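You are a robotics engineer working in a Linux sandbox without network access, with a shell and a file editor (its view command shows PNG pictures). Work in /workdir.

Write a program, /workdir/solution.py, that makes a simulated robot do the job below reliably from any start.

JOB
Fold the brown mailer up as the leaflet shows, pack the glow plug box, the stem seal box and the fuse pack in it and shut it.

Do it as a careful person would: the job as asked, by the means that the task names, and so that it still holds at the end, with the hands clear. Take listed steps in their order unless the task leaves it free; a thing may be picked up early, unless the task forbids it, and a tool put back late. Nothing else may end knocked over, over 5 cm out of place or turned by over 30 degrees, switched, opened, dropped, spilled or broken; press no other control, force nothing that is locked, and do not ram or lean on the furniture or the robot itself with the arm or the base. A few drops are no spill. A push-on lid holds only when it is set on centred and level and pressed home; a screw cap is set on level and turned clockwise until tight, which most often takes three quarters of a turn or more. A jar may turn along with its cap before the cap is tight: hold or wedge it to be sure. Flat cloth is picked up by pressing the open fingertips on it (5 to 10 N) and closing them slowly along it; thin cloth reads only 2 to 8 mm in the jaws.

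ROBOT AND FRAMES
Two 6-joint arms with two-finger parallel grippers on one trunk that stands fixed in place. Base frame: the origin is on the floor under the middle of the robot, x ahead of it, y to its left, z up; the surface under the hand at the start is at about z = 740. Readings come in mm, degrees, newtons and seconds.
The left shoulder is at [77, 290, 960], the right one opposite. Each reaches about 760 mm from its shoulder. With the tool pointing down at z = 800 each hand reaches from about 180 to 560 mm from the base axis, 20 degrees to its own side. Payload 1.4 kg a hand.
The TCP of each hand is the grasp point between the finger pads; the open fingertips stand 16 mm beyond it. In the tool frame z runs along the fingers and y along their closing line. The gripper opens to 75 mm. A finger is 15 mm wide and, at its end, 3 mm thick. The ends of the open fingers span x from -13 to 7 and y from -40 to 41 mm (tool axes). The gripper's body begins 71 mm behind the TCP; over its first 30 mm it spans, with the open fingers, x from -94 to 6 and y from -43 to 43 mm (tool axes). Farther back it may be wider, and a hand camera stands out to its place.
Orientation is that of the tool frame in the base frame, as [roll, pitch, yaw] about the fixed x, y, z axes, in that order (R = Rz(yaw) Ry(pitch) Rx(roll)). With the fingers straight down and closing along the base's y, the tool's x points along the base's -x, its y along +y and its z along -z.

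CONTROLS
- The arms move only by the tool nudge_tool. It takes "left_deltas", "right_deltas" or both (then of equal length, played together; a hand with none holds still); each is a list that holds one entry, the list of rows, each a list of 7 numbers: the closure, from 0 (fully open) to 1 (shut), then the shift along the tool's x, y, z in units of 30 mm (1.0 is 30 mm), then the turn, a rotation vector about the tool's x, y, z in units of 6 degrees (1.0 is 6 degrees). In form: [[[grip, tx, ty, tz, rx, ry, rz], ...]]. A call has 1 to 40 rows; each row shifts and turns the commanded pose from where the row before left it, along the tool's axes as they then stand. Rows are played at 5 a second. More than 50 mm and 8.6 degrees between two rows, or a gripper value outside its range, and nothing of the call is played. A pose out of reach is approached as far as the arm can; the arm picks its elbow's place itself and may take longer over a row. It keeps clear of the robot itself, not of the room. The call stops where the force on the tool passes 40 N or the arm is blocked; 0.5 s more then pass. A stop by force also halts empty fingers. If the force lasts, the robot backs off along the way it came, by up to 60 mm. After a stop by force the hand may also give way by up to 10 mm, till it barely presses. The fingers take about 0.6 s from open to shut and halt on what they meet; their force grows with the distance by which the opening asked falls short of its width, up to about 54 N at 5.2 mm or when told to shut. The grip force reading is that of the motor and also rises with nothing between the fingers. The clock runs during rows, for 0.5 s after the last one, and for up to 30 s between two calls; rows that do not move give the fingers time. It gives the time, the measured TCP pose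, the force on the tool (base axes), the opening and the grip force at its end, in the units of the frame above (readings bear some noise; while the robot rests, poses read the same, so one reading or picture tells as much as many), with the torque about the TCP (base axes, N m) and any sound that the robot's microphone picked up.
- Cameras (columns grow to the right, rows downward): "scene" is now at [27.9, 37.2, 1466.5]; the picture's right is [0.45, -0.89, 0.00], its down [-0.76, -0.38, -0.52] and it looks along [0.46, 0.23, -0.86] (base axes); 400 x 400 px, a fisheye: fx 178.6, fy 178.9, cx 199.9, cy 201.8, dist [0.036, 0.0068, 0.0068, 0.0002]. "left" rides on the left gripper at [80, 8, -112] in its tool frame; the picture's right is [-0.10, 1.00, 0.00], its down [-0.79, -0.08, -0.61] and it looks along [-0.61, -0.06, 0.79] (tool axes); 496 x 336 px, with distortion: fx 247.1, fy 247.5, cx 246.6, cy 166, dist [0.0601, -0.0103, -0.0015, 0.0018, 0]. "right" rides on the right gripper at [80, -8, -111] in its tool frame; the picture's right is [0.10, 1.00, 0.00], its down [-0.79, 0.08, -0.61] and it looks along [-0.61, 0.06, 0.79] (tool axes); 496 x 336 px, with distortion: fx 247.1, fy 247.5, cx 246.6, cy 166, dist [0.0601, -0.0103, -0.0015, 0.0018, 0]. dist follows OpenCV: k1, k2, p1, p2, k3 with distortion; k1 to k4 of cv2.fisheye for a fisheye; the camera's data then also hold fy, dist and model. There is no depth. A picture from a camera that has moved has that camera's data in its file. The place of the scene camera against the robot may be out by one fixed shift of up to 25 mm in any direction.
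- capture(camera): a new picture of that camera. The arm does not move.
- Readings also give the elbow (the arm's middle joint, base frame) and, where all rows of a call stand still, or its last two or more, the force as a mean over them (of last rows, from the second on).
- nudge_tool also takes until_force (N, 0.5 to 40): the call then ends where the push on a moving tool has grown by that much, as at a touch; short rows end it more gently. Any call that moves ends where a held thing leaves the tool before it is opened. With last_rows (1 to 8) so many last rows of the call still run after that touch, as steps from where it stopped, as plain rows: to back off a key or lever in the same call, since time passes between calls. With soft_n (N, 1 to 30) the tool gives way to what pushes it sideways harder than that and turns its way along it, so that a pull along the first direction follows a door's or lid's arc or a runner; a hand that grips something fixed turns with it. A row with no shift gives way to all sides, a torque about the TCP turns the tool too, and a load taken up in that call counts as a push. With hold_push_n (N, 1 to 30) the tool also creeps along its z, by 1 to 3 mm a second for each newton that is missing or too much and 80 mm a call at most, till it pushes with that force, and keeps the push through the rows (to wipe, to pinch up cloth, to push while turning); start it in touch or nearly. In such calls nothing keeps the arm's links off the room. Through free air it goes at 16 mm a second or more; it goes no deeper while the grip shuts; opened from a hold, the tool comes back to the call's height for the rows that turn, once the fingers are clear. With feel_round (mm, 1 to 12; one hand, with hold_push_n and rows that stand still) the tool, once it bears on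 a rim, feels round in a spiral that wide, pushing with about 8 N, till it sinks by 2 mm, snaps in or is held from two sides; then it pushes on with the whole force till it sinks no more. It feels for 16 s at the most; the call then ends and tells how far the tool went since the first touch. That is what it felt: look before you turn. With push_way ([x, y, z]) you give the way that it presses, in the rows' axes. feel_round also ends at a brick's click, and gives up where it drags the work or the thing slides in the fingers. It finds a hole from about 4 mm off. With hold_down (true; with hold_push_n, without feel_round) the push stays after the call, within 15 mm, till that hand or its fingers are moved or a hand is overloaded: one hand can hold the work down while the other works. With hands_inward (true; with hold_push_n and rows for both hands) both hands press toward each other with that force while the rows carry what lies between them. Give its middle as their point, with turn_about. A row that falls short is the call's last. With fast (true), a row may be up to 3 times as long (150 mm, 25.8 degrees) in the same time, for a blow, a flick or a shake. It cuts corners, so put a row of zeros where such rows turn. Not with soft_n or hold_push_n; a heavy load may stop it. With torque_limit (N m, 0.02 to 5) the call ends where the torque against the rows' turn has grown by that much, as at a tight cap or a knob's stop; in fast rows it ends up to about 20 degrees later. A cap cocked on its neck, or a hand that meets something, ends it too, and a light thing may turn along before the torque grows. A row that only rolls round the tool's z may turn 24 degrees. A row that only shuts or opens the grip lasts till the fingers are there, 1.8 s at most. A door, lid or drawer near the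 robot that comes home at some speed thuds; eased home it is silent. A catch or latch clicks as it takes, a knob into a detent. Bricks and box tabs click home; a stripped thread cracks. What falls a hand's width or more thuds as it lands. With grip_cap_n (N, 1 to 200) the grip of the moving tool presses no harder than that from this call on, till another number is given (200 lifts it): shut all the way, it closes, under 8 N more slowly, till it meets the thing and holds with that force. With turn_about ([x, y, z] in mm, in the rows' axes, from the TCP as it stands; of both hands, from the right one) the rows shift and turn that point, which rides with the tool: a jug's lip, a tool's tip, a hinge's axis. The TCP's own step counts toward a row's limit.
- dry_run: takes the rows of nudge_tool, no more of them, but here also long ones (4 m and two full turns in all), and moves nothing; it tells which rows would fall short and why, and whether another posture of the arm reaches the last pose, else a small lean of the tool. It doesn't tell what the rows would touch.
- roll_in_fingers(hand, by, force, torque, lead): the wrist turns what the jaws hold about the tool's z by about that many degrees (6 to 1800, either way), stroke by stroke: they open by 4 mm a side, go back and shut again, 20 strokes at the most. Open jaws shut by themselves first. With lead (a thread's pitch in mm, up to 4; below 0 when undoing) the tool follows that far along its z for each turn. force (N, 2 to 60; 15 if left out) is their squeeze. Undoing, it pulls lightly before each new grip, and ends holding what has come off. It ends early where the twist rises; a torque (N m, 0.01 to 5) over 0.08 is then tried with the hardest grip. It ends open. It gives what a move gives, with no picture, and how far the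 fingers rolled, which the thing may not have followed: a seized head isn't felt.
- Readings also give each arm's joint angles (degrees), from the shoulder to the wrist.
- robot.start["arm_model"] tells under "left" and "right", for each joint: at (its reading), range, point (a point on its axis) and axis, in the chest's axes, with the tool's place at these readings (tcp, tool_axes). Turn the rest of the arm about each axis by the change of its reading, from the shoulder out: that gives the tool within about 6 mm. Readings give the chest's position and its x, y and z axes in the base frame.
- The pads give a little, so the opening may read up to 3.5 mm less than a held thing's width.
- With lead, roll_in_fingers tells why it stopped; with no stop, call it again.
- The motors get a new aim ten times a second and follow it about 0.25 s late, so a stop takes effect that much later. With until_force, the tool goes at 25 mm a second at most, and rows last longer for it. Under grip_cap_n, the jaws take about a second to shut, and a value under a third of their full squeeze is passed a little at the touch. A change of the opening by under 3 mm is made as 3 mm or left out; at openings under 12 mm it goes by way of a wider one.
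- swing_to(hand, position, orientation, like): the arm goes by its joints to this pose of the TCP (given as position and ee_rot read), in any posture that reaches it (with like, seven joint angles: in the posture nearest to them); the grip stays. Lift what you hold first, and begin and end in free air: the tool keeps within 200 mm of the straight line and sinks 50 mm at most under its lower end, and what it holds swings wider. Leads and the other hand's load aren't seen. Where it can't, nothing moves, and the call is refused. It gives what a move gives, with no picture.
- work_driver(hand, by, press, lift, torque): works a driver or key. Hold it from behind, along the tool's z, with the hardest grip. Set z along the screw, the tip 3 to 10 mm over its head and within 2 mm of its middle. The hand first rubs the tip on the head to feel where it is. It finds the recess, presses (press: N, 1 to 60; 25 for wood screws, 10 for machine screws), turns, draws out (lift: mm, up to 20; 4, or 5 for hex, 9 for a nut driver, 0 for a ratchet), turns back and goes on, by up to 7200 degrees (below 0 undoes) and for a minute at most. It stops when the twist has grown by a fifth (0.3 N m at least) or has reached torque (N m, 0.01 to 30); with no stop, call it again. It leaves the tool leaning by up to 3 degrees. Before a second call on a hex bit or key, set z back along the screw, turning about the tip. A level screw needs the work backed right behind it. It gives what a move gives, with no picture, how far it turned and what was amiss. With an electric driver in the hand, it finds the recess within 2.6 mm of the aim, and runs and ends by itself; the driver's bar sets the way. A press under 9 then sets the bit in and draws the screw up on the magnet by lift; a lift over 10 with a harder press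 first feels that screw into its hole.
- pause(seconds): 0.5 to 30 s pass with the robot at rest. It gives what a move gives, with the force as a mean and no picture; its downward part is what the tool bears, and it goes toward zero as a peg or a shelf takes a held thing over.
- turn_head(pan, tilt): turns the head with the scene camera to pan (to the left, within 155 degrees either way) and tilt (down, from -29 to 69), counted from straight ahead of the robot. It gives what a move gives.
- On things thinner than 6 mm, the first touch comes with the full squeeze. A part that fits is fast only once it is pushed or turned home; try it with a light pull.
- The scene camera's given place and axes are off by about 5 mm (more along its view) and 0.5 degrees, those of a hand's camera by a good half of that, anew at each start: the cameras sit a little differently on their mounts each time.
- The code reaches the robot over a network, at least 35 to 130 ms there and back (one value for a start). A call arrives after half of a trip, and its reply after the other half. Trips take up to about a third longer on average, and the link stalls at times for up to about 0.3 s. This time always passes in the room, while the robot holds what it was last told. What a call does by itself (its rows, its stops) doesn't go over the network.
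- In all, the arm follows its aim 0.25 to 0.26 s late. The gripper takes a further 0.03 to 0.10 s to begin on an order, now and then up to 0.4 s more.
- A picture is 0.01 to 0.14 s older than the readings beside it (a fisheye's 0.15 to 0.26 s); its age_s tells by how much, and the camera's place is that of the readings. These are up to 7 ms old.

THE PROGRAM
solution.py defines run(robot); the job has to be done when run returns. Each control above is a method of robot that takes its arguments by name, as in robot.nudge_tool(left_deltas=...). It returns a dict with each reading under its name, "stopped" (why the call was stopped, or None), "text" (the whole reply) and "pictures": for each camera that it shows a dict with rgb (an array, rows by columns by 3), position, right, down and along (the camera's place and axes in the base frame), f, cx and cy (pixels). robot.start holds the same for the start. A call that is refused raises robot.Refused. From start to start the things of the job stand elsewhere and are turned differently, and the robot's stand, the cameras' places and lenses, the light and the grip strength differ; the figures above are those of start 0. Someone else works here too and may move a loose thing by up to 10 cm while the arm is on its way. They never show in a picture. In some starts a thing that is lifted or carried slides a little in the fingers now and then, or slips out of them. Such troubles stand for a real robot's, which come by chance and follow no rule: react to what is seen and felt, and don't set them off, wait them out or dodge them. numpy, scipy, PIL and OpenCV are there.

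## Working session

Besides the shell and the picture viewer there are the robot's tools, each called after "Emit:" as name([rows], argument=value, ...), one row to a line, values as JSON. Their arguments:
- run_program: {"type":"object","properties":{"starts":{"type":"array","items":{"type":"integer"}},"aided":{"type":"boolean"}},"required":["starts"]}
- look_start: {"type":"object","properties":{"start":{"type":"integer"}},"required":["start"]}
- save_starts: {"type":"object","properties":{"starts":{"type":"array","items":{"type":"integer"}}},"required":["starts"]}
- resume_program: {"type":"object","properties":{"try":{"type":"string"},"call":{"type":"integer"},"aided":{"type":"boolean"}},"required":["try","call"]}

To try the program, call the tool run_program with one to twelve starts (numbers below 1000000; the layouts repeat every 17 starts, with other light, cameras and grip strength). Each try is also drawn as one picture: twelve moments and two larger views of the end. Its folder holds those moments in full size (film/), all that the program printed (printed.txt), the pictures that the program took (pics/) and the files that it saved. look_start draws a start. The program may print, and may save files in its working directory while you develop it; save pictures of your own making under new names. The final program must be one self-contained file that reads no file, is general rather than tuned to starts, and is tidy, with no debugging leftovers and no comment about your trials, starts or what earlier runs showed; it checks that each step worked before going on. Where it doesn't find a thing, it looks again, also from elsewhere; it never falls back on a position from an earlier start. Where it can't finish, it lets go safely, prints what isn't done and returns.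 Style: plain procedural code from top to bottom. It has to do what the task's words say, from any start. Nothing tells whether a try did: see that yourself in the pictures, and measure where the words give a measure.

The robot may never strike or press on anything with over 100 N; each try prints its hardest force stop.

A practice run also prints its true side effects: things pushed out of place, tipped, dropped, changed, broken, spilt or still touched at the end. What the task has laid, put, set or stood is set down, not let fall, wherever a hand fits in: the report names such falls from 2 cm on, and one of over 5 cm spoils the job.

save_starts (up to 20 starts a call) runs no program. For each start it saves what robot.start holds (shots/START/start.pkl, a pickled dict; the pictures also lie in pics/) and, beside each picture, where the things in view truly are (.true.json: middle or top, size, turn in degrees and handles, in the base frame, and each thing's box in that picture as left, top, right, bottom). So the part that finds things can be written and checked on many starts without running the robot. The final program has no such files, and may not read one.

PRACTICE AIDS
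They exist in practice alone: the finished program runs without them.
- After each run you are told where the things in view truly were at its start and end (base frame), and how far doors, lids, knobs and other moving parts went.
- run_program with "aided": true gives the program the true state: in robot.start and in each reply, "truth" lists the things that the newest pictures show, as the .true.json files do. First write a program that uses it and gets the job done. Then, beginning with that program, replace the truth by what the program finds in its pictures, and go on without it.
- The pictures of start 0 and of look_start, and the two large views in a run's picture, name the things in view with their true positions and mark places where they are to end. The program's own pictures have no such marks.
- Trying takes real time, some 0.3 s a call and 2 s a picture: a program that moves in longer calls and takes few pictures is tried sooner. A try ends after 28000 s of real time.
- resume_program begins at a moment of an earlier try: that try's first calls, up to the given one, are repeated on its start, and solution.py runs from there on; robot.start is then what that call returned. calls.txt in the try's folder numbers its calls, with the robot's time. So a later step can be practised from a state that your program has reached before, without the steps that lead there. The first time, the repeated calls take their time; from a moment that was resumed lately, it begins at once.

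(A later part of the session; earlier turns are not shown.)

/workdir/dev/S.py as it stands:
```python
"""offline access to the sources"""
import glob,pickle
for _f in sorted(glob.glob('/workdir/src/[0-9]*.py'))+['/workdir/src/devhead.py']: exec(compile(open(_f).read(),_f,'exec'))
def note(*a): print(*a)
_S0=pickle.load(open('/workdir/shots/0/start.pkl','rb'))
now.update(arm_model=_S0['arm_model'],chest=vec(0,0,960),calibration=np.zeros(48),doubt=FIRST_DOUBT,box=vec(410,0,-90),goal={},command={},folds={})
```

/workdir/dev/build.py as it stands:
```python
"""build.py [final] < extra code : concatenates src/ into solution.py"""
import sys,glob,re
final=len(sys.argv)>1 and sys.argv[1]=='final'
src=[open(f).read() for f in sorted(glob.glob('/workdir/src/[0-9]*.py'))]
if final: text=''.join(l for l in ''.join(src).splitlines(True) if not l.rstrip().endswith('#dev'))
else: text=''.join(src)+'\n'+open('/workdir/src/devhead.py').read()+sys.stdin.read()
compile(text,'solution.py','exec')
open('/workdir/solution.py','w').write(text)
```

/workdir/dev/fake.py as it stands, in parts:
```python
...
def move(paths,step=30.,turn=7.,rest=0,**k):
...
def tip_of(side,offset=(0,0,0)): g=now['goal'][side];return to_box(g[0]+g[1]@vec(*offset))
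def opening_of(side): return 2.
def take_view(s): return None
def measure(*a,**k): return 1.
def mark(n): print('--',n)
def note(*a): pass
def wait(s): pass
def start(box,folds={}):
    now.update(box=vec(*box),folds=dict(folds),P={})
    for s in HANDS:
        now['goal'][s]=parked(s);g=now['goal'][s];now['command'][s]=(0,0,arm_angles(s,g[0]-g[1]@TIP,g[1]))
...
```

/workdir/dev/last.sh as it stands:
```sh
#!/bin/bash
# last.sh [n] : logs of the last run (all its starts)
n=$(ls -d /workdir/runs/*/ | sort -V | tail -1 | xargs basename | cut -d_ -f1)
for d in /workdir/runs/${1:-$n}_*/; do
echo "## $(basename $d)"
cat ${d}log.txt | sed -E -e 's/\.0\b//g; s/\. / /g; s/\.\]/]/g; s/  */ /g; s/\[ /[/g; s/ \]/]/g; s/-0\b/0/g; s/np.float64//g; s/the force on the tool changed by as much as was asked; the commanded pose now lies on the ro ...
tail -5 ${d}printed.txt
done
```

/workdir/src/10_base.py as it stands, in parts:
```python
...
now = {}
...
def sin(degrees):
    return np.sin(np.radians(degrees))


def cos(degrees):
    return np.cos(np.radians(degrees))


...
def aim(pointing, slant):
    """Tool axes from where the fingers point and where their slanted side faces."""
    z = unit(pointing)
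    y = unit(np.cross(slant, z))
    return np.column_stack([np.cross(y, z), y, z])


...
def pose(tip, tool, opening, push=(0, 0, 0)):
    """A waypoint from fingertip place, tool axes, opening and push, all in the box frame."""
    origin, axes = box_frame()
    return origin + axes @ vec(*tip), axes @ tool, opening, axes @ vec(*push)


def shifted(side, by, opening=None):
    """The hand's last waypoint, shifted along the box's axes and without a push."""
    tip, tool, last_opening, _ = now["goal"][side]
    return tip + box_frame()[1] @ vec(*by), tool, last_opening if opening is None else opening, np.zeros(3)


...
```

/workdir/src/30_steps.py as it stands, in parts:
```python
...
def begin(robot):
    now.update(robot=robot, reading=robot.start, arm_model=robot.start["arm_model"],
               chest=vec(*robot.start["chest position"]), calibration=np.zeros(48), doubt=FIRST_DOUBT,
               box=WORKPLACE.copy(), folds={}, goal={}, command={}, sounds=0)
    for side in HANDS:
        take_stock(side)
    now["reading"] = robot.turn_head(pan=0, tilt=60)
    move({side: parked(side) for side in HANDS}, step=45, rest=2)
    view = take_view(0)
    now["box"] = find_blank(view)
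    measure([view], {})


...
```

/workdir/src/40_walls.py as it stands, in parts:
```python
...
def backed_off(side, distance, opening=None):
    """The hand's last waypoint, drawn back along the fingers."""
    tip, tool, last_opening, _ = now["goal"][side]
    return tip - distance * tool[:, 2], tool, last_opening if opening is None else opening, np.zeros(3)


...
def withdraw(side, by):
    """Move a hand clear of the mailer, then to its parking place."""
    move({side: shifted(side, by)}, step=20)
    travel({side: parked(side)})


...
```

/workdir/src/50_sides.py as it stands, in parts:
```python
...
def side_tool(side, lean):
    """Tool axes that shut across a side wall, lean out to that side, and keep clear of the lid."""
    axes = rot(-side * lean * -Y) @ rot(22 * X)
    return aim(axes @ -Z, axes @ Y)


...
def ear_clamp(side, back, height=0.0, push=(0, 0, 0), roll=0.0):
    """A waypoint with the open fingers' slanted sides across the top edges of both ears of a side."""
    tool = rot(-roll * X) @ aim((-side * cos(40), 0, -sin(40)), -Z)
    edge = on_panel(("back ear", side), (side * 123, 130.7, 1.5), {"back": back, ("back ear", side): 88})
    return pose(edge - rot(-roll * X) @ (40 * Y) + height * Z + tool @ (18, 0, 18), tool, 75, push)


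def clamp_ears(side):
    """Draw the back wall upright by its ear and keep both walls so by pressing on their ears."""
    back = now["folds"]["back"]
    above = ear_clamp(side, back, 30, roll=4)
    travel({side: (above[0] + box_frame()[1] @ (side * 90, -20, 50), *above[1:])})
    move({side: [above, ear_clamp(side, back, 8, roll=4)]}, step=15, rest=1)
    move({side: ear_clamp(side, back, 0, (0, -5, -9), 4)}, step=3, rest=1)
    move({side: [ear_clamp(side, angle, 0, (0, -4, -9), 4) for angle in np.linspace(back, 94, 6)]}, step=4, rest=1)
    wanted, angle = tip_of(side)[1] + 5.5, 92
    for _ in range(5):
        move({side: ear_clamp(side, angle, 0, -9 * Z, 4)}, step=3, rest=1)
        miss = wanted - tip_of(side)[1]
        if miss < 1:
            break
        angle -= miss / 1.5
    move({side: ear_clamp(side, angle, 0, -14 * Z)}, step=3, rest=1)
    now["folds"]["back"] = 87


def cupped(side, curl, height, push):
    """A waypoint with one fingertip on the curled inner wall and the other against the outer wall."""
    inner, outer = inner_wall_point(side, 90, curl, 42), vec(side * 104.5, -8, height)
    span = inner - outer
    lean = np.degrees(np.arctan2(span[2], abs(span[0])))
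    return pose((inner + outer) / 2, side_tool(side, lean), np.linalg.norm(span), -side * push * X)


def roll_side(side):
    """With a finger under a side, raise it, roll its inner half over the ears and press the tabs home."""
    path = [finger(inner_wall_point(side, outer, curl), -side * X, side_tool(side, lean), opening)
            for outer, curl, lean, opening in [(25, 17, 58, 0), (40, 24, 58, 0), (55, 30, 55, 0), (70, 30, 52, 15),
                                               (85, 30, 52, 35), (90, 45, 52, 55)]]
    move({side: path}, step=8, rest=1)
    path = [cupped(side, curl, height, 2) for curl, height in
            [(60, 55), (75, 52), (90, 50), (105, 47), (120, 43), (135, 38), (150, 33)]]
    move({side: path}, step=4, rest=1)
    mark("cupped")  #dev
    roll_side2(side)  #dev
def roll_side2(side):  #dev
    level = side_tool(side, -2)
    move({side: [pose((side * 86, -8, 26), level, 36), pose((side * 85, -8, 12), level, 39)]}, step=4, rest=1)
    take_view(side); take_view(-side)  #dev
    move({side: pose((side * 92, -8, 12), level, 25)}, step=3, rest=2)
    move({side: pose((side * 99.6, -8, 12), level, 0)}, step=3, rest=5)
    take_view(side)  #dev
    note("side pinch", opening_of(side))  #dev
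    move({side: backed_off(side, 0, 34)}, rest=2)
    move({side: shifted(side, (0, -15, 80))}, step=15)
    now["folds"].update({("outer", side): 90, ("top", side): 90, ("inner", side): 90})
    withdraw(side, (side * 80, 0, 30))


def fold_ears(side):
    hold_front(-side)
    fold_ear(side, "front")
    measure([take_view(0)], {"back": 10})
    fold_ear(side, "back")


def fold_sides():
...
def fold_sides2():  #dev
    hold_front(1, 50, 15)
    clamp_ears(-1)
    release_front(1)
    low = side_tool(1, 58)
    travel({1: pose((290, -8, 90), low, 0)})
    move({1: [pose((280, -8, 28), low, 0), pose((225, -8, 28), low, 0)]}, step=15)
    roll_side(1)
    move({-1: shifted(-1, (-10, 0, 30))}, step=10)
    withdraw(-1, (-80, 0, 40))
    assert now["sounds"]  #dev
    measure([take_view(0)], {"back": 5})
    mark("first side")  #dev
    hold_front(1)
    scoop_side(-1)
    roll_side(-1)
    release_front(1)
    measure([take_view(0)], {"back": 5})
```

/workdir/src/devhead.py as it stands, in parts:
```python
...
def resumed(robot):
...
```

View /workdir/tmp/m.png

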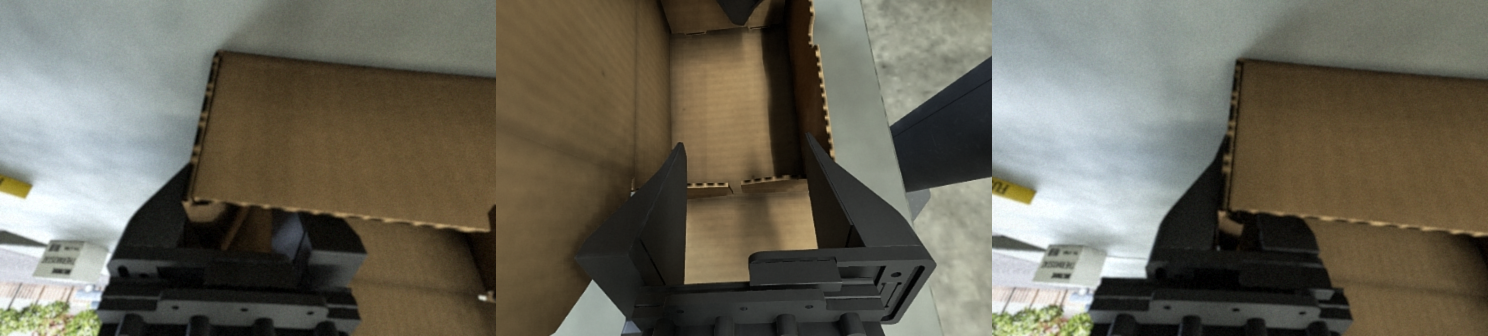

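```bash
cd /workdir; python3 - <<'E'
s=open('src/50_sides.py').read()
old=s[s.index('    level = side_tool(side, -2)'):s.index('def fold_ears')]
new='''    level = side_tool(side, -2)
    move({side: [pose((side * 86, -8, 26), level, 36), pose((side * 85, -8, 12), level, 39)]}, step=4, rest=1)
    move({side: pose((side * 99.6, -8, 12), level, 0)}, step=3, rest=5)
    note("side pinch", opening_of(side))  #dev
    take_view(-side)  #dev
    move({side: backed_off(side, 0, 30)}, rest=2)
    move({side: shifted(side, (0, 0, 80))}, step=15)
    take_view(-side)  #dev
    mark("pinched")  #dev
    across = aim((0, sin(15), -cos(15)), -side * X)
    move({side: pose((side * 99, -4, 90), across, 0)}, rest=1)
    for f in (8, 16, 24, 30):  #dev
        move({side: pose((side * 99, -4, 77), across, 0, -f * Z)}, step=3, rest=2)
    take_view(-side)  #dev
    move({side: shifted(side, (0, 0, 30))}, step=15)
    now["folds"].update({("outer", side): 90, ("top", side): 90, ("inner", side): 90})
    withdraw(side, (side * 80, 0, 30))


'''
s=s.replace(old,new)
open('src/50_sides.py','w').write(s)
E
cd dev; python3 - <<'E'
from fake import *
start((395,-2,-93),{'front':89,'back':89,('front ear',1):88,('back ear',1):88,('front ear',-1):88,('back ear',-1):88,('outer',1):90,('top',1):90,('inner',1):90})
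move({-1:ear_clamp(-1,88)}); move({1:cupped(1,150,33,0)});print('..'); roll_side2(1)
E
cd ..; python3 dev/build.py <<'E'
def run(robot):
    resumed(robot)
    roll_side2(1)
E
```

```text
<module>:3  l m13j3 wing-:0fin-
<module>:3  r x202 outer+:5fin+ top+:4fin+ inner+:6fin+
..
roll_side2:134  r outer+:0fin- front ear+:0fin- top+:0fin- inner+:4fin- back ear+:0fin-
roll_side2:135  r front ear+:0fin- back ear+:0fin- outer+:0fin- top+:0fin- inner+:0fin-
roll_side2:138  r outer+:7body top+:4body inner+:5body
-- pinched
roll_side2:143  r lid:2body tuck:0body
withdraw:77  r m13j3
```

```bash
cd /workdir; sed -i 's/move({side: shifted(side, (0, 0, 80))}, step=15)/move({side: shifted(side, (0, -22, 80))}, step=15)/; s/move({side: pose((side \* 99, -4, 90), across, 0)}, rest=1)/move({side: [pose((side * 99, -30, 92), across, 0), pose((side * 99, -4, 90), across, 0)]}, rest=1)/' src/50_sides.py;  python3 dev/build.py <<'E'
def run(robot):
    resumed(robot)
    roll_side2(1)
E
```

```text
(no output)
```

Emit:
resume_program(try="044_start0", call=188, aided=true)

```text
start 0: the program ran to its end; ended at 501 s after 16 calls; force stops 0; side effects: parts mailer left front ear is still touched; parts mailer left back ear is still touched; picture: runs/045_start0/film.png
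truly, at the start (base frame, mm): brown mailer middle [425.0, 25.0, 741.0], turned -102.0 degrees; glow plug box middle [462.0, 378.0, 748.0], turned -87.0 degrees; brown mailer inside top [428.0, 24.0, 743.0], turned -102.0 degrees; stem seal box middle [365.0, -343.0, 748.0], turned 170.0 degrees; fuse pack middle [514.0, -360.0, 748.0], turned 35.0 degrees; brown mailer right inner wall middle [380.0, -190.0, 741.0], turned to 0.0 degrees (shut 90.0, open 0.0); brown mailer right wall top middle [388.0, -151.0, 741.0], turned to 0.0 degrees (shut 90.0, open 0.0); brown mailer left front ear middle [356.0, 170.0, 741.0], turned to -0.0 degrees (shut 90.0, open 0.0); brown mailer front wall middle [329.0, 45.0, 741.0], turned to 0.0 degrees (shut 90.0, open 0.0); brown mailer right outer wall middle [396.0, -112.0, 741.0], turned to 0.0 degrees (shut 90.0, open 0.0); brown mailer right front ear middle [304.0, -80.0, 741.0], turned to -0.0 degrees (shut 90.0, open 0.0); brown mailer left outer wall middle [453.0, 162.0, 741.0], turned to 0.0 degrees (shut 90.0, open 0.0); brown mailer right back ear middle [493.0, -120.0, 741.0], turned to 0.0 degrees (shut 90.0, open 0.0); brown mailer left wall top middle [461.0, 201.0, 741.0], turned to 0.0 degrees (shut 90.0, open 0.0); brown mailer left inner wall middle [469.0, 239.0, 741.0], turned to 0.0 degrees (shut 90.0, open 0.0); brown mailer left back ear middle [545.0, 130.0, 741.0], turned to 0.0 degrees (shut 90.0, open 0.0)
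truly, at the end (base frame, mm): brown mailer middle [404.0, -1.0, 741.0], turned -92.0 degrees; glow plug box middle [462.0, 378.0, 748.0], turned -87.0 degrees; brown mailer inside top [408.0, -1.0, 743.0], turned -92.0 degrees; stem seal box middle [365.0, -343.0, 748.0], turned 170.0 degrees; fuse pack middle [514.0, -360.0, 748.0], turned 35.0 degrees; brown mailer left front ear middle [372.0, 97.0, 777.0], turned to 95.4 degrees (shut 90.0, open 0.0); brown mailer left back ear middle [440.0, 96.0, 776.0], turned to 93.4 degrees (shut 90.0, open 0.0); brown mailer left lid wing middle [469.0, 116.0, 875.0], turned to -0.1 degrees (shut 90.0, open 0.0); brown mailer left outer wall middle [408.0, 139.0, 742.0], turned to 0.3 degrees (shut 90.0, open 0.0); brown mailer front wall middle [342.0, 1.0, 778.0], turned to 88.8 degrees (shut 90.0, open 0.0); brown mailer back wall middle [465.0, -3.0, 778.0], turned to 90.4 degrees (shut 90.0, open 0.0); brown mailer lid middle [465.0, -3.0, 874.0], turned to -0.4 degrees (shut 90.0, open 0.0); brown mailer left inner wall middle [410.0, 218.0, 742.0], turned to 0.0 degrees (shut 90.0, open 0.0); brown mailer tuck flap middle [465.0, -3.0, 967.0], turned to -0.0 degrees (shut 90.0, open 0.0); brown mailer right inner wall middle [401.0, -96.0, 781.0], turned to 107.6 degrees (shut 90.0, open 0.0); brown mailer right back ear middle [434.0, -102.0, 776.0], turned to 89.6 degrees (shut 90.0, open 0.0)
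truly, parts that move: brown mailer right inner wall turns from 90 (shut) to 0 (open) degrees: 0 at the start, 0 to 111.3 on the way, 107.6 at the end; brown mailer right wall top turns from 90 (shut) to 0 (open) degrees: 0 at the start, 0 to 0 on the way, 0 at the end; brown mailer left front ear turns from 90 (shut) to 0 (open) degrees: -0 at the start, -0 to 95.4 on the way, 95.4 at the end; brown mailer front wall turns from 90 (shut) to 0 (open) degrees: 0 at the start, 0 to 88.8 on the way, 88.8 at the end; brown mailer right outer wall turns from 90 (shut) to 0 (open) degrees: 0 at the start, 0 to 90.4 on the way, 89.8 at the end; brown mailer right front ear turns from 90 (shut) to 0 (open) degrees: -0 at the start, -0 to 89.9 on the way, 89.6 at the end; brown mailer left outer wall turns from 90 (shut) to 0 (open) degrees: 0 at the start, 0 to 0.9 on the way, 0.3 at the end; brown mailer right back ear turns from 90 (shut) to 0 (open) degrees: 0 at the start, 0 to 89.9 on the way, 89.6 at the end
```

```bash
cd /workdir; dev/last.sh | cut -c1-270; cat > dev/row.py <<'E'
"""row.py files... : side by side into tmp/m.png (optional crop l,t,r,b and zoom via env)"""
import sys,os
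from PIL import Image
a=[Image.open(f) for f in sys.argv[1:]]
if 'CROP' in os.environ: a=[x.crop(eval(os.environ['CROP'])) for x in a]
z=float(os.environ.get('Z',1));a=[x.resize((int(x.width*z),int(x.height*z)),Image.LANCZOS) for x in a]
n=int(os.environ.get('N',len(a)));w=max(x.width for x in a);h=max(x.height for x in a)
m=Image.new('RGB',(w*n,h*-(-len(a)//n)))
for i,x in enumerate(a): m.paste(x,(w*(i%n),h*(i//n)))
m.save('/workdir/tmp/m.png')
E
CROP=150,0,330,70 Z=4 N=1 python3 dev/row.py runs/045*/pics/*left.png
```

```text
## 045_start0
resumed 044_start0/marks.pkl 0.9
476 roll_side2 r[87 -6 15] e[2 2 3] F[-1 0 -4] o39 | box(403,-2,-92) B=91 F=88 Lbe=92 Ri=56 Ro=90
479 roll_side2 r[100 -6 14] e[0 2 2] F[-1 1 -9] o9 | box(404,-1,-92) B=91 F=88 Lbe=93 Ri=111 Ro=90
side pinch 8.8
480 roll_side2 r[100 -7 13] e[0 1 1] F[0 0 -2] o30 | box(404,-1,-92) B=91 F=89 Lbe=93 Lfe=95 Rbe=90 Rfe=90 Ri=108 Ro=90
482 roll_side2 r[98 -29 90] e[-2 1 -2] F[0 -1 2] o30 | box(404,-1,-92) F=89 Lbe=93 Lfe=95 Rbe=90 Rfe=90 Ri=108 Ro=90
=== MARK pinched t 483.5 box(404,-1,-92) B=91 F=89 Lbe=93 Lfe=95 Rbe=90 Ri=108 Ro=90
487 roll_side2 r[99 -3 90] e[0 1 0] F[-3 3 -1] o0 | box(404,-1,-92) B=91 F=89 Lbe=93 Lfe=95 Rbe=90 Ri=108 Ro=90
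489 roll_side2 r[100 -10 76] e[1 -6 -1] F[2 0 -11] o0 | box(404,-1,-92) B=90 F=89 Lbe=93 Lfe=95 Rbe=90 Ri=108 Ro=90
490 roll_side2 r[99 -10 74] e[0 -6 -3] F[-1 3 -16] o0 | box(404,-1,-92) B=90 F=89 Lbe=93 Lfe=95 Rbe=90 Ri=107 Ro=90
492 roll_side2 r[99 -11 73] e[0 -7 -4] F[0 2 -24] o0 | box(404,-1,-92) B=90 F=89 Lbe=93 Lfe=95 Rbe=90 Ri=107 Ro=90
493 roll_side2 r[101 -13 71] e[2 -9 -6] F[-1 3 -26] o0 | box(404,-1,-92) B=90 F=89 Lbe=93 Lfe=95 Rbe=90 Ri=107 Ro=90
495 roll_side2 r[97 -5 105] e[-2 -1 -2] F[2 -1 0] o0 | box(404,-1,-92) B=90 F=89 Lbe=93 Lfe=95 Rbe=90 Ri=108 Ro=90
496 withdraw r[178 -2 136] e[-1 2 -1] F[3 -3 0] o0 | box(404,-1,-92) B=90 F=89 Lbe=93 Lfe=95 Rbe=90 Ri=108 Ro=90
501 travel r[490 -142 217] e[2 0 -3] F[0 -1 1] o75 | box(404,-1,-92) B=90 F=89 Lbe=93 Lfe=95 Ri=108 Ro=90
```

View /workdir/tmp/m.png

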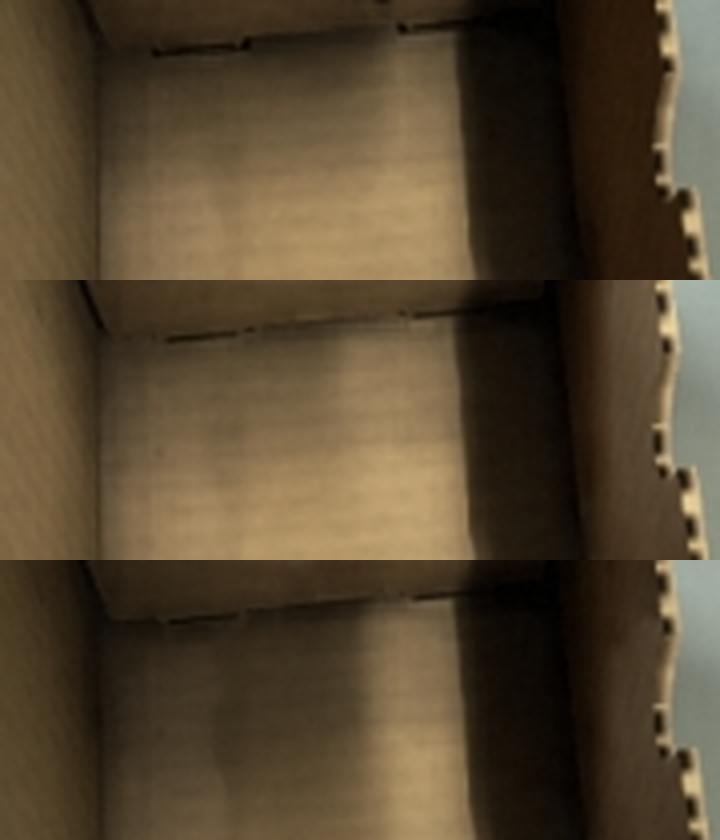

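```bash
cd /workdir; python3 - <<'E'
import json,glob,numpy as np,collections
D=collections.defaultdict(list)
for s in range(17):
    seen={}
    for f in glob.glob(f'shots/{s}/**/*.true.json',recursive=True):
        j=json.load(open(f));j=j if isinstance(j,list) else j['things']
        for t in j: seen[t['name']]=t
    m=seen['brown mailer'];c=np.array(m['centre'][:2]);a=np.radians(m['yaw']);R=np.array([[np.cos(a),-np.sin(a)],[np.sin(a),np.cos(a)]])
    for n,t in seen.items():
        if n.startswith('brown mailer ') :
            k=n[13:].replace('left ','').replace('right ','')
            for key in('centre','pivot'):
                if key in t: D[k,key].append(np.abs((np.array(t[key][:2])-c)@R))
            if 'handles' in t: D[k,'handle'].append(np.abs((np.array(t['handles'][0][:2])-c)@R))
for k in sorted(D): print(k,np.mean(D[k],0).round(2),len(D[k]))
print(m)
E
python3 - <<'E'
import pickle
v=pickle.load(open('/workdir/runs/045_start0/view001.pkl','rb'))
for t in v['truth']:
    if 'right' in t['name'] or t['name']=='brown mailer': print({k:x for k,x in t.items() if k in('name','centre','pivot','now','yaw','handles')})
E
```

```text
('back ear', 'centre') [127.64  96.54] 29
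('back ear', 'handle') [149.37  92.72] 29
('back ear', 'pivot') [99.81 98.67] 29
('back wall', 'centre') [ 0.5  98.14] 10
('back wall', 'pivot') [ 0.55 61.5 ] 10
('front ear', 'centre') [127.6   96.68] 30
('front ear', 'handle') [149.32  92.8 ] 30
('front ear', 'pivot') [99.81 98.86] 30
('front wall', 'centre') [ 0.46 97.69] 14
('front wall', 'pivot') [ 0.55 61.53] 14
('inner wall', 'centre') [219.11   0.99] 25
('inner wall', 'handle') [247.38   1.13] 25
('inner wall', 'pivot') [183.03   0.76] 25
('lid', 'centre') [  0.56 194.37] 7
('lid', 'pivot') [  0.42 134.53] 7
('lid wing', 'centre') [119.55 194.5 ] 12
('lid wing', 'handle') [148.05 206.41] 12
('lid wing', 'pivot') [ 91.95 192.86] 12
('outer wall', 'centre') [140.05   0.6 ] 29
('outer wall', 'pivot') [103.17   0.47] 29
('tuck flap', 'centre') [  0.86 287.48] 5
('tuck flap', 'handle') [  0.67 312.26] 5
('tuck flap', 'pivot') [  0.56 253.98] 5
('wall top', 'centre') [179.87   0.86] 27
('wall top', 'pivot') [176.26   0.75] 27
{'name': 'brown mailer', 'centre': [353.0, 68.0, 741.0], 'size': [206.0, 123.0, 3.0], 'yaw': -115.0, 'tilt': 0, 'foot_top_z': [740.0, 743.0], 'box': [130, -1, 291, 139]}
{'name': 'brown mailer', 'centre': [404.0, -1.0, 741.0], 'yaw': -92.0}
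{'name': 'brown mailer right inner wall', 'centre': [401.0, -97.0, 781.0], 'handles': [[401.0, -95.0, 753.0]], 'pivot': [401.0, -98.0, 817.0], 'now': 108.1}
{'name': 'brown mailer right outer wall', 'centre': [401.0, -104.0, 778.0], 'pivot': [401.0, -104.0, 741.0], 'now': 89.8}
{'name': 'brown mailer right back ear', 'centre': [434.0, -102.0, 776.0], 'handles': [[412.0, -102.0, 772.0]], 'pivot': [462.0, -103.0, 779.0], 'now': 89.6}
{'name': 'brown mailer right lid wing', 'centre': [461.0, -122.0, 875.0], 'handles': [[460.0, -151.0, 886.0]], 'pivot': [461.0, -95.0, 873.0], 'now': 0.0}
```

```bash
cd /workdir; grep pause runs/045_start0/calls.txt | tail -1; python3 dev/build.py <<'E'
def run(robot):
    resumed(robot)
    side=1
    level = side_tool(side, -2)
    move({side: pose((side * 99.6, -8, 12), level, 26)}, step=12, rest=1)
    for cap in (5,7,12):
        move({side: pose((side * 99.6, -8, 12), level, 0)}, rest=12, grip_cap_n=cap)
        note(cap, opening_of(1), now["reading"]["right_gripper_force"])
    take_view(-side)
    move({side: pose((side * 99.6, -8, 12), level, 26)}, rest=3, grip_cap_n=200)
    mark("slow pinch")
    for f in (0,3,6,9,12):
        move({side: pose((side * 106, -8, 12), level, 26, side*f*X)}, step=1, rest=3)
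    take_view(-side)
    move({side: pose((side * 99.6, -8, 12), level, 26)}, step=2, rest=3)
E
```

```text
195 483.5 s pause
```

Emit:
resume_program(try="045_start0", call=195, aided=true)

```text
start 0: the program ran to its end; ended at 510 s after 14 calls; force stops 0; side effects: parts mailer left front ear is still touched; parts mailer left back ear is still touched; picture: runs/046_start0/film.png
truly, at the start (base frame, mm): brown mailer middle [425.0, 25.0, 741.0], turned -102.0 degrees; glow plug box middle [462.0, 378.0, 748.0], turned -87.0 degrees; brown mailer inside top [428.0, 24.0, 743.0], turned -102.0 degrees; stem seal box middle [365.0, -343.0, 748.0], turned 170.0 degrees; fuse pack middle [514.0, -360.0, 748.0], turned 35.0 degrees; brown mailer right inner wall middle [380.0, -190.0, 741.0], turned to 0.0 degrees (shut 90.0, open 0.0); brown mailer right wall top middle [388.0, -151.0, 741.0], turned to 0.0 degrees (shut 90.0, open 0.0); brown mailer left front ear middle [356.0, 170.0, 741.0], turned to -0.0 degrees (shut 90.0, open 0.0); brown mailer front wall middle [329.0, 45.0, 741.0], turned to 0.0 degrees (shut 90.0, open 0.0); brown mailer right outer wall middle [396.0, -112.0, 741.0], turned to 0.0 degrees (shut 90.0, open 0.0); brown mailer right front ear middle [304.0, -80.0, 741.0], turned to -0.0 degrees (shut 90.0, open 0.0); brown mailer left outer wall middle [453.0, 162.0, 741.0], turned to 0.0 degrees (shut 90.0, open 0.0); brown mailer right back ear middle [493.0, -120.0, 741.0], turned to 0.0 degrees (shut 90.0, open 0.0); brown mailer left wall top middle [461.0, 201.0, 741.0], turned to 0.0 degrees (shut 90.0, open 0.0); brown mailer left inner wall middle [469.0, 239.0, 741.0], turned to 0.0 degrees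 (shut 90.0, open 0.0); brown mailer left back ear middle [545.0, 130.0, 741.0], turned to 0.0 degrees (shut 90.0, open 0.0)
truly, at the end (base frame, mm): brown mailer middle [404.0, -4.0, 742.0], turned -92.0 degrees; glow plug box middle [462.0, 378.0, 748.0], turned -87.0 degrees; brown mailer inside top [408.0, -4.0, 743.0], turned -92.0 degrees; stem seal box middle [365.0, -343.0, 748.0], turned 170.0 degrees; fuse pack middle [514.0, -360.0, 748.0], turned 35.0 degrees; brown mailer right front ear middle [367.0, -103.0, 777.0], turned to 89.6 degrees (shut 90.0, open 0.0); brown mailer right inner wall middle [402.0, -101.0, 780.0], turned to 99.5 degrees (shut 90.0, open 0.0); brown mailer right outer wall middle [401.0, -108.0, 778.0], turned to 89.7 degrees (shut 90.0, open 0.0); brown mailer right wall top middle [401.0, -104.0, 815.0], turned to 79.8 degrees (shut 90.0, open 0.0); brown mailer left front ear middle [373.0, 95.0, 777.0], turned to 94.2 degrees (shut 90.0, open 0.0); brown mailer right back ear middle [435.0, -105.0, 776.0], turned to 89.6 degrees (shut 90.0, open 0.0); brown mailer left back ear middle [441.0, 93.0, 776.0], turned to 92.4 degrees (shut 90.0, open 0.0); brown mailer left lid wing middle [469.0, 113.0, 875.0], turned to -0.1 degrees (shut 90.0, open 0.0); brown mailer left outer wall middle [409.0, 136.0, 742.0], turned to 0.2 degrees (shut 90.0, open 0.0); brown mailer front wall middle [342.0, -2.0, 778.0], turned to 88.8 degrees (shut 90.0, open 0.0); brown mailer lid middle [465.0, -6.0, 874.0], turned to -0.4 degrees (shut 90.0, open 0.0)
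truly, parts that move: brown mailer right inner wall turns from 90 (shut) to 0 (open) degrees: 0 at the start, 0 to 111.3 on the way, 99.5 at the end; brown mailer right wall top turns from 90 (shut) to 0 (open) degrees: 0 at the start, 0 to 99.3 on the way, 79.8 at the end; brown mailer left front ear turns from 90 (shut) to 0 (open) degrees: -0 at the start, -0 to 95.4 on the way, 94.2 at the end; brown mailer front wall turns from 90 (shut) to 0 (open) degrees: 0 at the start, 0 to 88.8 on the way, 88.8 at the end; brown mailer right outer wall turns from 90 (shut) to 0 (open) degrees: 0 at the start, 0 to 90.3 on the way, 89.7 at the end; brown mailer right front ear turns from 90 (shut) to 0 (open) degrees: -0 at the start, -0 to 90 on the way, 89.6 at the end; brown mailer left outer wall turns from 90 (shut) to 0 (open) degrees: 0 at the start, 0 to 0.4 on the way, 0.2 at the end; brown mailer right back ear turns from 90 (shut) to 0 (open) degrees: 0 at the start, 0 to 89.9 on the way, 89.6 at the end
```

```bash
cd /workdir; dev/last.sh | cut -c1-270
```

```text
## 046_start0
resumed 045_start0/marks.pkl 0.7
486 run r[101 -11 13] e[2 -3 1] F[-1 2 -2] o26 | box(404,-1,-92) B=91 F=89 Lbe=93 Lfe=95 Rfe=90 Ri=108 Ro=90 Rt=70
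490 run r[101 -9 12] e[2 -1 0] F[0 1 -4] o9 | box(404,-1,-92) B=91 F=89 Lbe=93 Lfe=95 Rfe=90 Ri=104 Ro=90 Rt=76
5 9.2 25.5
493 run r[101 -9 12] e[2 -1 0] F[-2 0 -3] o9 | box(404,-1,-92) B=91 F=89 Lbe=93 Lfe=95 Rfe=90 Ri=104 Ro=90 Rt=76
7 9.2 25.4
496 run r[101 -9 12] e[2 -1 0] F[-1 0 -3] o9 | box(404,-1,-92) B=90 F=89 Lbe=93 Lfe=95 Rfe=90 Ri=104 Ro=90 Rt=76
12 9.2 26.1
498 run r[101 -9 12] e[1 -1 0] F[1 0 0] o26 | box(404,-1,-92) F=89 Lbe=93 Lfe=95 Rbe=90 Rfe=90 Ri=102 Ro=90 Rt=77
=== MARK slow pinch t 499.2 box(404,-1,-92) F=89 Lbe=93 Lfe=95 Rbe=90 Rfe=90 Ri=102 Ro=90 Rt=78
502 run r[107 -9 11] e[1 -1 -1] F[4 -2 2] o26 | box(404,-1,-92) B=90 F=89 Lbe=93 Lfe=95 Rbe=90 Rfe=90 Ri=102 Ro=90 Rt=78
503 run r[110 -10 11] e[4 -2 -1] F[0 2 2] o26 | box(404,-1,-92) B=90 F=89 Lbe=93 Lfe=95 Rbe=90 Rfe=90 Ri=101 Ro=90 Rt=79
505 run r[112 -11 11] e[6 -3 -1] F[5 -3 1] o27 | box(404,-1,-92) B=90 F=89 Lbe=93 Lfe=95 Rbe=90 Rfe=90 Ri=101 Ro=90 Rt=79
506 run r[114 -11 10] e[8 -3 -2] F[4 2 0] o27 | box(404,-1,-92) B=90 F=89 Lbe=93 Lfe=95 Rbe=90 Rfe=90 Ri=101 Ro=90 Rt=79
507 run r[117 -11 9] e[11 -3 -3] F[7 2 -3] o27 | box(404,-4,-92) F=89 Lbe=92 Lfe=94 Rbe=90 Rfe=90 Ri=100 Ro=90 Rt=80
510 run r[101 -9 13] e[2 -1 1] F[-2 1 -1] o26 | box(404,-4,-92) F=89 Lbe=92 Lfe=94 Rbe=90 Rfe=90 Ri=100 Ro=90 Rt=80
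```

```bash
cd /workdir
grep pause runs/046_start0/calls.txt | tail -1; python3 dev/build.py <<'E'
def run(robot):
    resumed(robot)
    side=1
    move({side: shifted(side, (0, -22, 80))}, step=15)
    across = aim((0, sin(15), -cos(15)), -side * X)
    move({side: [pose((side * 99, -30, 92), across, 0), pose((side * 99, 0, 90), across, 0)]}, rest=1)
    for f in (5, 10, 16, 24):
        move({side: pose((side * 99, 0, 77), across, 0, -f * Z)}, step=3, rest=2)
    take_view(-side)
    move({side: shifted(side, (0, 0, 30))}, step=15)
    now["folds"].update({("outer", side): 90, ("top", side): 90, ("inner", side): 90})
    withdraw(side, (side * 80, 0, 30))
    move({-1: shifted(-1, (-10, 0, 30))}, step=10)
    withdraw(-1, (-80, 0, 40))
    measure([take_view(0)], {"back": 5})
    mark("first side")
E
```

```text
202 499.2 s pause
```

Emit:
resume_program(try="046_start0", call=202, aided=true)

```text
start 0: the program ran to its end; ended at 527 s after 15 calls; force stops 0; side effects: none; picture: runs/047_start0/film.png
truly, at the start (base frame, mm): brown mailer middle [425.0, 25.0, 741.0], turned -102.0 degrees; glow plug box middle [462.0, 378.0, 748.0], turned -87.0 degrees; brown mailer inside top [428.0, 24.0, 743.0], turned -102.0 degrees; stem seal box middle [365.0, -343.0, 748.0], turned 170.0 degrees; fuse pack middle [514.0, -360.0, 748.0], turned 35.0 degrees; brown mailer right inner wall middle [380.0, -190.0, 741.0], turned to 0.0 degrees (shut 90.0, open 0.0); brown mailer right wall top middle [388.0, -151.0, 741.0], turned to 0.0 degrees (shut 90.0, open 0.0); brown mailer left front ear middle [356.0, 170.0, 741.0], turned to -0.0 degrees (shut 90.0, open 0.0); brown mailer front wall middle [329.0, 45.0, 741.0], turned to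 0.0 degrees (shut 90.0, open 0.0); brown mailer right outer wall middle [396.0, -112.0, 741.0], turned to 0.0 degrees (shut 90.0, open 0.0); brown mailer right front ear middle [304.0, -80.0, 741.0], turned to -0.0 degrees (shut 90.0, open 0.0); brown mailer left outer wall middle [453.0, 162.0, 741.0], turned to 0.0 degrees (shut 90.0, open 0.0); brown mailer right back ear middle [493.0, -120.0, 741.0], turned to 0.0 degrees (shut 90.0, open 0.0); brown mailer left wall top middle [461.0, 201.0, 741.0], turned to 0.0 degrees (shut 90.0, open 0.0); brown mailer left inner wall middle [469.0, 239.0, 741.0], turned to 0.0 degrees (shut 90.0, open 0.0); brown mailer left back ear middle [545.0, 130.0, 741.0], turned to 0.0 degrees (shut 90.0, open 0.0)
truly, at the end (base frame, mm): brown mailer middle [401.0, 1.0, 741.0], turned -94.0 degrees; glow plug box middle [462.0, 378.0, 748.0], turned -87.0 degrees; brown mailer inside top [405.0, 1.0, 743.0], turned -94.0 degrees; stem seal box middle [365.0, -343.0, 748.0], turned 170.0 degrees; fuse pack middle [514.0, -360.0, 748.0], turned 35.0 degrees; brown mailer left inner wall middle [416.0, 220.0, 743.0], turned to 0.0 degrees (shut 90.0, open 0.0); brown mailer right lid wing middle [455.0, -122.0, 875.0], turned to 0.0 degrees (shut 90.0, open 0.0); brown mailer left lid wing middle [470.0, 116.0, 875.0], turned to -0.1 degrees (shut 90.0, open 0.0)
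truly, parts that move: brown mailer right inner wall turns from 90 (shut) to 0 (open) degrees: 0 at the start, 0 to 108.1 on the way, 89.7 at the end; brown mailer right wall top turns from 90 (shut) to 0 (open) degrees: 0 at the start, 0 to 90.3 on the way, 89.8 at the end; brown mailer left front ear turns from 90 (shut) to 0 (open) degrees: -0 at the start, -0 to 95.7 on the way, 87.5 at the end; brown mailer front wall turns from 90 (shut) to 0 (open) degrees: 0 at the start, 0 to 89 on the way, 89 at the end; brown mailer right outer wall turns from 90 (shut) to 0 (open) degrees: 0 at the start, 0 to 90.3 on the way, 89.6 at the end; brown mailer right front ear turns from 90 (shut) to 0 (open) degrees: -0 at the start, -0 to 89.9 on the way, 89.5 at the end; brown mailer left outer wall turns from 90 (shut) to 0 (open) degrees: 0 at the start, 0 to 0.5 on the way, 0.5 at the end; brown mailer right back ear turns from 90 (shut) to 0 (open) degrees: 0 at the start, 0 to 89.9 on the way, 89.6 at the end
```

```bash
cd /workdir; dev/last.sh | cut -c1-270
```

```text
## 047_start0
resumed 046_start0/marks.pkl 0.9
501 run r[98 -29 90] e[-1 1 -2] F[-1 -1 2] o26 | box(404,-1,-92) F=89 Lbe=93 Lfe=95 Rbe=90 Rfe=90 Ri=102 Ro=90 Rt=78
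505 run r[98 1 91] e[-1 1 1] F[-2 3 -1] o0 | box(404,-1,-92) F=89 Lbe=93 Lfe=95 Rbe=90 Rfe=90 Ri=101 Ro=90 Rt=78
507 run r[99 -5 75] e[0 -5 -2] F[-1 0 -2] o0 | box(404,-1,-92) F=89 Lbe=93 Lfe=96 Rbe=90 Rfe=90 Ri=100 Ro=90 Rt=80
508 run r[99 -6 75] e[0 -6 -2] F[2 -1 -10] o0 | box(404,-1,-92) F=89 Lbe=93 Lfe=96 Rbe=90 Rfe=90 Ri=99 Ro=90 Rt=80 heard: click, click
509 run r[99 -6 73] e[0 -6 -4] F[-1 3 -12] o0 | box(404,-1,-92) F=89 Lbe=93 Lfe=96 Rbe=90 Rfe=90 Ri=96 Ro=90 Rt=84
511 run r[99 -7 72] e[0 -7 -5] F[1 0 -21] o0 | box(404,-1,-92) F=89 Lbe=93 Lfe=96 Rbe=90 Rfe=90 Ri=90 Ro=90 Rt=90
512 run r[96 -1 103] e[-3 -1 -4] F[-1 -1 2] o0 | box(404,-1,-92) F=89 Lbe=93 Lfe=96 Rbe=90 Rfe=90 Ri=90 Ro=90 Rt=90
514 withdraw r[178 1 136] e[-1 1 -1] F[2 -2 0] o0 | box(404,-1,-92) B=90 F=89 Lbe=93 Lfe=96 Ri=90 Ro=90 Rt=90
518 travel r[490 -143 218] e[2 0 -2] F[0 0 1] o75 | box(404,-1,-92) B=90 F=89 Lbe=94 Lfe=96 Ri=90 Rt=90
520 run l[-87 0 95] e[-2 2 -8] F[0 0 3] o75 | box(401,1,-94) B=90 F=89 Lbe=83 Lfe=88 Ri=90 Rt=90
522 withdraw l[-167 1 136] e[-1 3 -6] F[0 0 2] o75 | box(401,1,-94) B=90 F=89 Lbe=83 Lfe=88 Ri=90 Rt=90
525 travel l[-468 -186 221] e[3 0 1] F[0 0 1] o75 | box(401,1,-94) 
measured [398.5 3.8 -94.1] {'back': 87} 63 of 72
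=== MARK first side t 526.5 box(401,1,-94) 
```

```bash
cd /workdir; python3 - <<'E'
s=open('src/50_sides.py').read()
old=s[s.index('    move({side: ear_clamp(side, back, 0, (0, -5, -9), 4)}'):s.index('def cupped')]
new='''    move({side: ear_clamp(side, back, 0, (0, -6, -11), 4)}, step=3, rest=1)
    move({side: [ear_clamp(side, angle, 0, (0, -4, -12), 4) for angle in np.linspace(back, 94, 6)]}, step=4, rest=1)
    wanted, angle = tip_of(side)[1] + 7, 90
    for roll in (4, 4, 4, 0, 0):
        move({side: ear_clamp(side, angle, 0, -12 * Z, roll)}, step=3, rest=1)
        angle -= max(0, wanted - tip_of(side)[1]) / 1.5
    now["folds"]["back"] = 88


'''
s=s.replace(old,new)
old=s[s.index('    mark("cupped")'):s.index('def fold_ears')]
new='''    now["folds"].update({("outer", side): 90, ("top", side): 90, ("inner", side): 90})


def seat_tabs(side):
    """Squeeze a rolled side flat, ease its tabs over their slots and press them in till they click."""
    level, middle, heard = side_tool(side, -2), side * 99.8, now["clicks"]
    move({side: [pose((side * 86, -8, 26), level, 36), pose((side * 85, -8, 12), level, 39)]}, step=4, rest=1)
    move({side: pose((middle, -8, 12), level, 0)}, step=3, rest=4)
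    for attempt in range(4):
        move({side: pose((middle, -8, 12), level, 26)}, rest=2)
        move({side: pose((middle, -8, 12), level, 0)}, rest=10, grip_cap_n=5)
        note("side pinch", opening_of(side))  #dev
        found = tip_of(side)[0]
        move({side: pose((middle, -8, 12), level, 30)}, rest=2, grip_cap_n=200)
        move({side: [pose((middle, -14, 92), level, 30), pose((found, 0, 90), level, 0)]}, step=15, rest=2)
        move({side: [pose((found, 0, 78), level, 0), pose((found, 4, 77), level, 0, -24 * Z)]}, step=3, rest=3)
        move({side: pose((middle, -14, 95), level, 0)}, step=10)
        if now["clicks"] > heard:
            break
        move({side: [pose((middle, -14, 92), level, 36), pose((middle, -8, 12), level, 36)]}, step=10, rest=1)
    withdraw(side, (side * 80, 0, 30))
    return now["clicks"] > heard


'''
s=s.replace(old,new)
s=s.replace('''    roll_side(1)
''','''    roll_side(1)
    seat_tabs(1)
''').replace('''    roll_side(-1)
''','''    roll_side(-1)
    seat_tabs(-1)
''').replace('now["sounds"]','now["clicks"]')
s=s.replace('''    move({-1: shifted(-1, (-10, 0, 30))}, step=10)
''','''    move({-1: shifted(-1, (-12, -8, 24))}, step=10)
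''').replace('withdraw(-1, (-80, 0, 40))','withdraw(-1, (-80, -15, 40))')
open('src/50_sides.py','w').write(s)
E
sed -i 's/now\["sounds"\]/now["clicks"]/; s/sounds=0/clicks=0/' src/*.py
sed -i 's/^def start(box,folds={}):/def start(box,folds={}):\n    now["clicks"]=type("C",(int,),{"__gt__":lambda a,b:True})(1)/' dev/fake.py
cd dev; python3 - <<'E' | tail -22
from fake import *
start((395,-2,-93),{'front':88,'back':57,('front ear',1):88,('back ear',1):88,('front ear',-1):88,('back ear',-1):88,('outer',1):40})
fold_sides2()
E
cd ..; python3 dev/build.py <<'E'
def run(robot):
    resumed(robot)
    fold_sides2()
    mark("sides")
E
```

```text
seat_tabs:133  r front ear+:0fin- back ear+:0fin- outer+:0fin- top+:0fin- inner+:0fin-
seat_tabs:135  r outer+:7fin- top+:4body inner+:5body
seat_tabs:136  r front ear+:1fin- back ear+:2fin- outer+:3fin- top+:0fin- inner+:0fin-
seat_tabs:139  r top+:4body inner+:5body
seat_tabs:141  r lid:4body wing+:4fin-
withdraw:77  r m13j3
fold_sides2:176  l wing-:5fin-
withdraw:77  l m13j3
-- first side
hold_front:17  r inner+:7fin-
hold_front:18  r front:5fin- top+:7fin- inner+:7fin-
hold_front:20  r front:5fin- top+:7fin- inner+:7fin-
scoop_side:74  r front:5fin- top+:7fin- inner+:7fin-
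seat_tabs:132  l outer-:0fin+ front ear-:0fin+ top-:0fin+ inner-:4fin+ back ear-:0fin+
seat_tabs:133  l front ear-:0fin+ back ear-:0fin+ outer-:0fin+ top-:0fin+ inner-:0fin-
seat_tabs:135  l outer-:7fin+ top-:4body inner-:5body
seat_tabs:136  l front ear-:1fin- back ear-:2fin- outer-:3fin+ top-:0fin- inner-:0fin-
seat_tabs:139  l top-:4body inner-:5body
seat_tabs:141  l lid:4body wing-:4fin-
withdraw:77  l m13j3
release_front:25  r top+:7fin- inner+:7fin-
withdraw:77  r m13j3
```

Emit:
resume_program(try="042_start0", call=167, aided=true)

```text
start 0: the program crashed; ended at 545 s after 52 calls; force stops 1, the hardest at 55 N; side effects: parts mailer right inner is still touched; parts mailer left front ear is still touched; parts mailer left back ear is still touched; picture: runs/048_start0/film.png
truly, at the start (base frame, mm): brown mailer middle [425.0, 25.0, 741.0], turned -102.0 degrees; glow plug box middle [462.0, 378.0, 748.0], turned -87.0 degrees; brown mailer inside top [428.0, 24.0, 743.0], turned -102.0 degrees; stem seal box middle [365.0, -343.0, 748.0], turned 170.0 degrees; fuse pack middle [514.0, -360.0, 748.0], turned 35.0 degrees; brown mailer right inner wall middle [380.0, -190.0, 741.0], turned to 0.0 degrees (shut 90.0, open 0.0); brown mailer right wall top middle [388.0, -151.0, 741.0], turned to 0.0 degrees (shut 90.0, open 0.0); brown mailer left front ear middle [356.0, 170.0, 741.0], turned to -0.0 degrees (shut 90.0, open 0.0); brown mailer front wall middle [329.0, 45.0, 741.0], turned to 0.0 degrees (shut 90.0, open 0.0); brown mailer right outer wall middle [396.0, -112.0, 741.0], turned to 0.0 degrees (shut 90.0, open 0.0); brown mailer right front ear middle [304.0, -80.0, 741.0], turned to -0.0 degrees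 (shut 90.0, open 0.0); brown mailer left outer wall middle [453.0, 162.0, 741.0], turned to 0.0 degrees (shut 90.0, open 0.0); brown mailer right back ear middle [493.0, -120.0, 741.0], turned to 0.0 degrees (shut 90.0, open 0.0); brown mailer left wall top middle [461.0, 201.0, 741.0], turned to 0.0 degrees (shut 90.0, open 0.0); brown mailer left inner wall middle [469.0, 239.0, 741.0], turned to 0.0 degrees (shut 90.0, open 0.0); brown mailer left back ear middle [545.0, 130.0, 741.0], turned to 0.0 degrees (shut 90.0, open 0.0)
truly, at the end (base frame, mm): brown mailer middle [406.0, 1.0, 741.0], turned -93.0 degrees; glow plug box middle [462.0, 378.0, 748.0], turned -87.0 degrees; brown mailer inside top [410.0, 1.0, 743.0], turned -93.0 degrees; stem seal box middle [365.0, -343.0, 748.0], turned 170.0 degrees; fuse pack middle [514.0, -360.0, 748.0], turned 35.0 degrees; brown mailer right inner wall middle [401.0, -111.0, 812.0], turned to 76.4 degrees (shut 90.0, open 0.0); brown mailer left front ear middle [378.0, 103.0, 776.0], turned to 89.4 degrees (shut 90.0, open 0.0); brown mailer right front ear middle [368.0, -96.0, 776.0], turned to 92.6 degrees (shut 90.0, open 0.0); brown mailer right wall top middle [399.0, -147.0, 802.0], turned to 42.1 degrees (shut 90.0, open 0.0); brown mailer left back ear middle [445.0, 98.0, 776.0], turned to 92.3 degrees (shut 90.0, open 0.0); brown mailer right outer wall middle [400.0, -125.0, 770.0], turned to 51.9 degrees (shut 90.0, open 0.0); brown mailer left lid wing middle [474.0, 117.0, 875.0], turned to -1.4 degrees (shut 90.0, open 0.0); brown mailer left outer wall middle [414.0, 141.0, 742.0], turned to 0.1 degrees (shut 90.0, open 0.0); brown mailer right lid wing middle [461.0, -122.0, 875.0], turned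 to -0.1 degrees (shut 90.0, open 0.0); brown mailer front wall middle [345.0, 4.0, 778.0], turned to 90.5 degrees (shut 90.0, open 0.0); brown mailer back wall middle [467.0, -2.0, 778.0], turned to 90.7 degrees (shut 90.0, open 0.0)
truly, parts that move: brown mailer right inner wall turns from 90 (shut) to 0 (open) degrees: 0 at the start, 0 to 111.8 on the way, 76.4 at the end; brown mailer right wall top turns from 90 (shut) to 0 (open) degrees: 0 at the start, 0 to 42.1 on the way, 42.1 at the end; brown mailer left front ear turns from 90 (shut) to 0 (open) degrees: -0 at the start, -0 to 89.4 on the way, 89.4 at the end; brown mailer front wall turns from 90 (shut) to 0 (open) degrees: 0 at the start, 0 to 90.6 on the way, 90.5 at the end; brown mailer right outer wall turns from 90 (shut) to 0 (open) degrees: 0 at the start, 0 to 90.3 on the way, 51.9 at the end; brown mailer right front ear turns from 90 (shut) to 0 (open) degrees: -0 at the start, -0 to 92.6 on the way, 92.6 at the end; brown mailer left outer wall turns from 90 (shut) to 0 (open) degrees: 0 at the start, 0 to 0.5 on the way, 0.1 at the end; brown mailer right back ear turns from 90 (shut) to 0 (open) degrees: 0 at the start, 0 to 0 on the way, 0 at the end
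Traceback (most recent call last):
  File "solution.py", line 1005, in run
    fold_sides2()
    ~~~~~~~~~~~^^
  File "solution.py", line 950, in fold_sides2
    seat_tabs(1)
    ~~~~~~~~~^^^
  File "solution.py", line 920, in seat_tabs
    move({side: [pose((middle, -14, 92), level, 36), pose((middle, -8, 12), level, 36)]}, step=10, rest=1)
    ~~~~^^^^^^^^^^^^^^^^^^^^^^^^^^^^^^^^^^^^^^^^^^^^^^^^^^^^^^^^^^^^^^^^^^^^^^^^^^^^^^^^^^^^^^^^^^^^^^^^^^
  File "solution.py", line 236, in move
    assert not DEV.get("strict", 1)  #dev
           ^^^^^^^^^^^^^^^^^^^^^^^^
AssertionError
```

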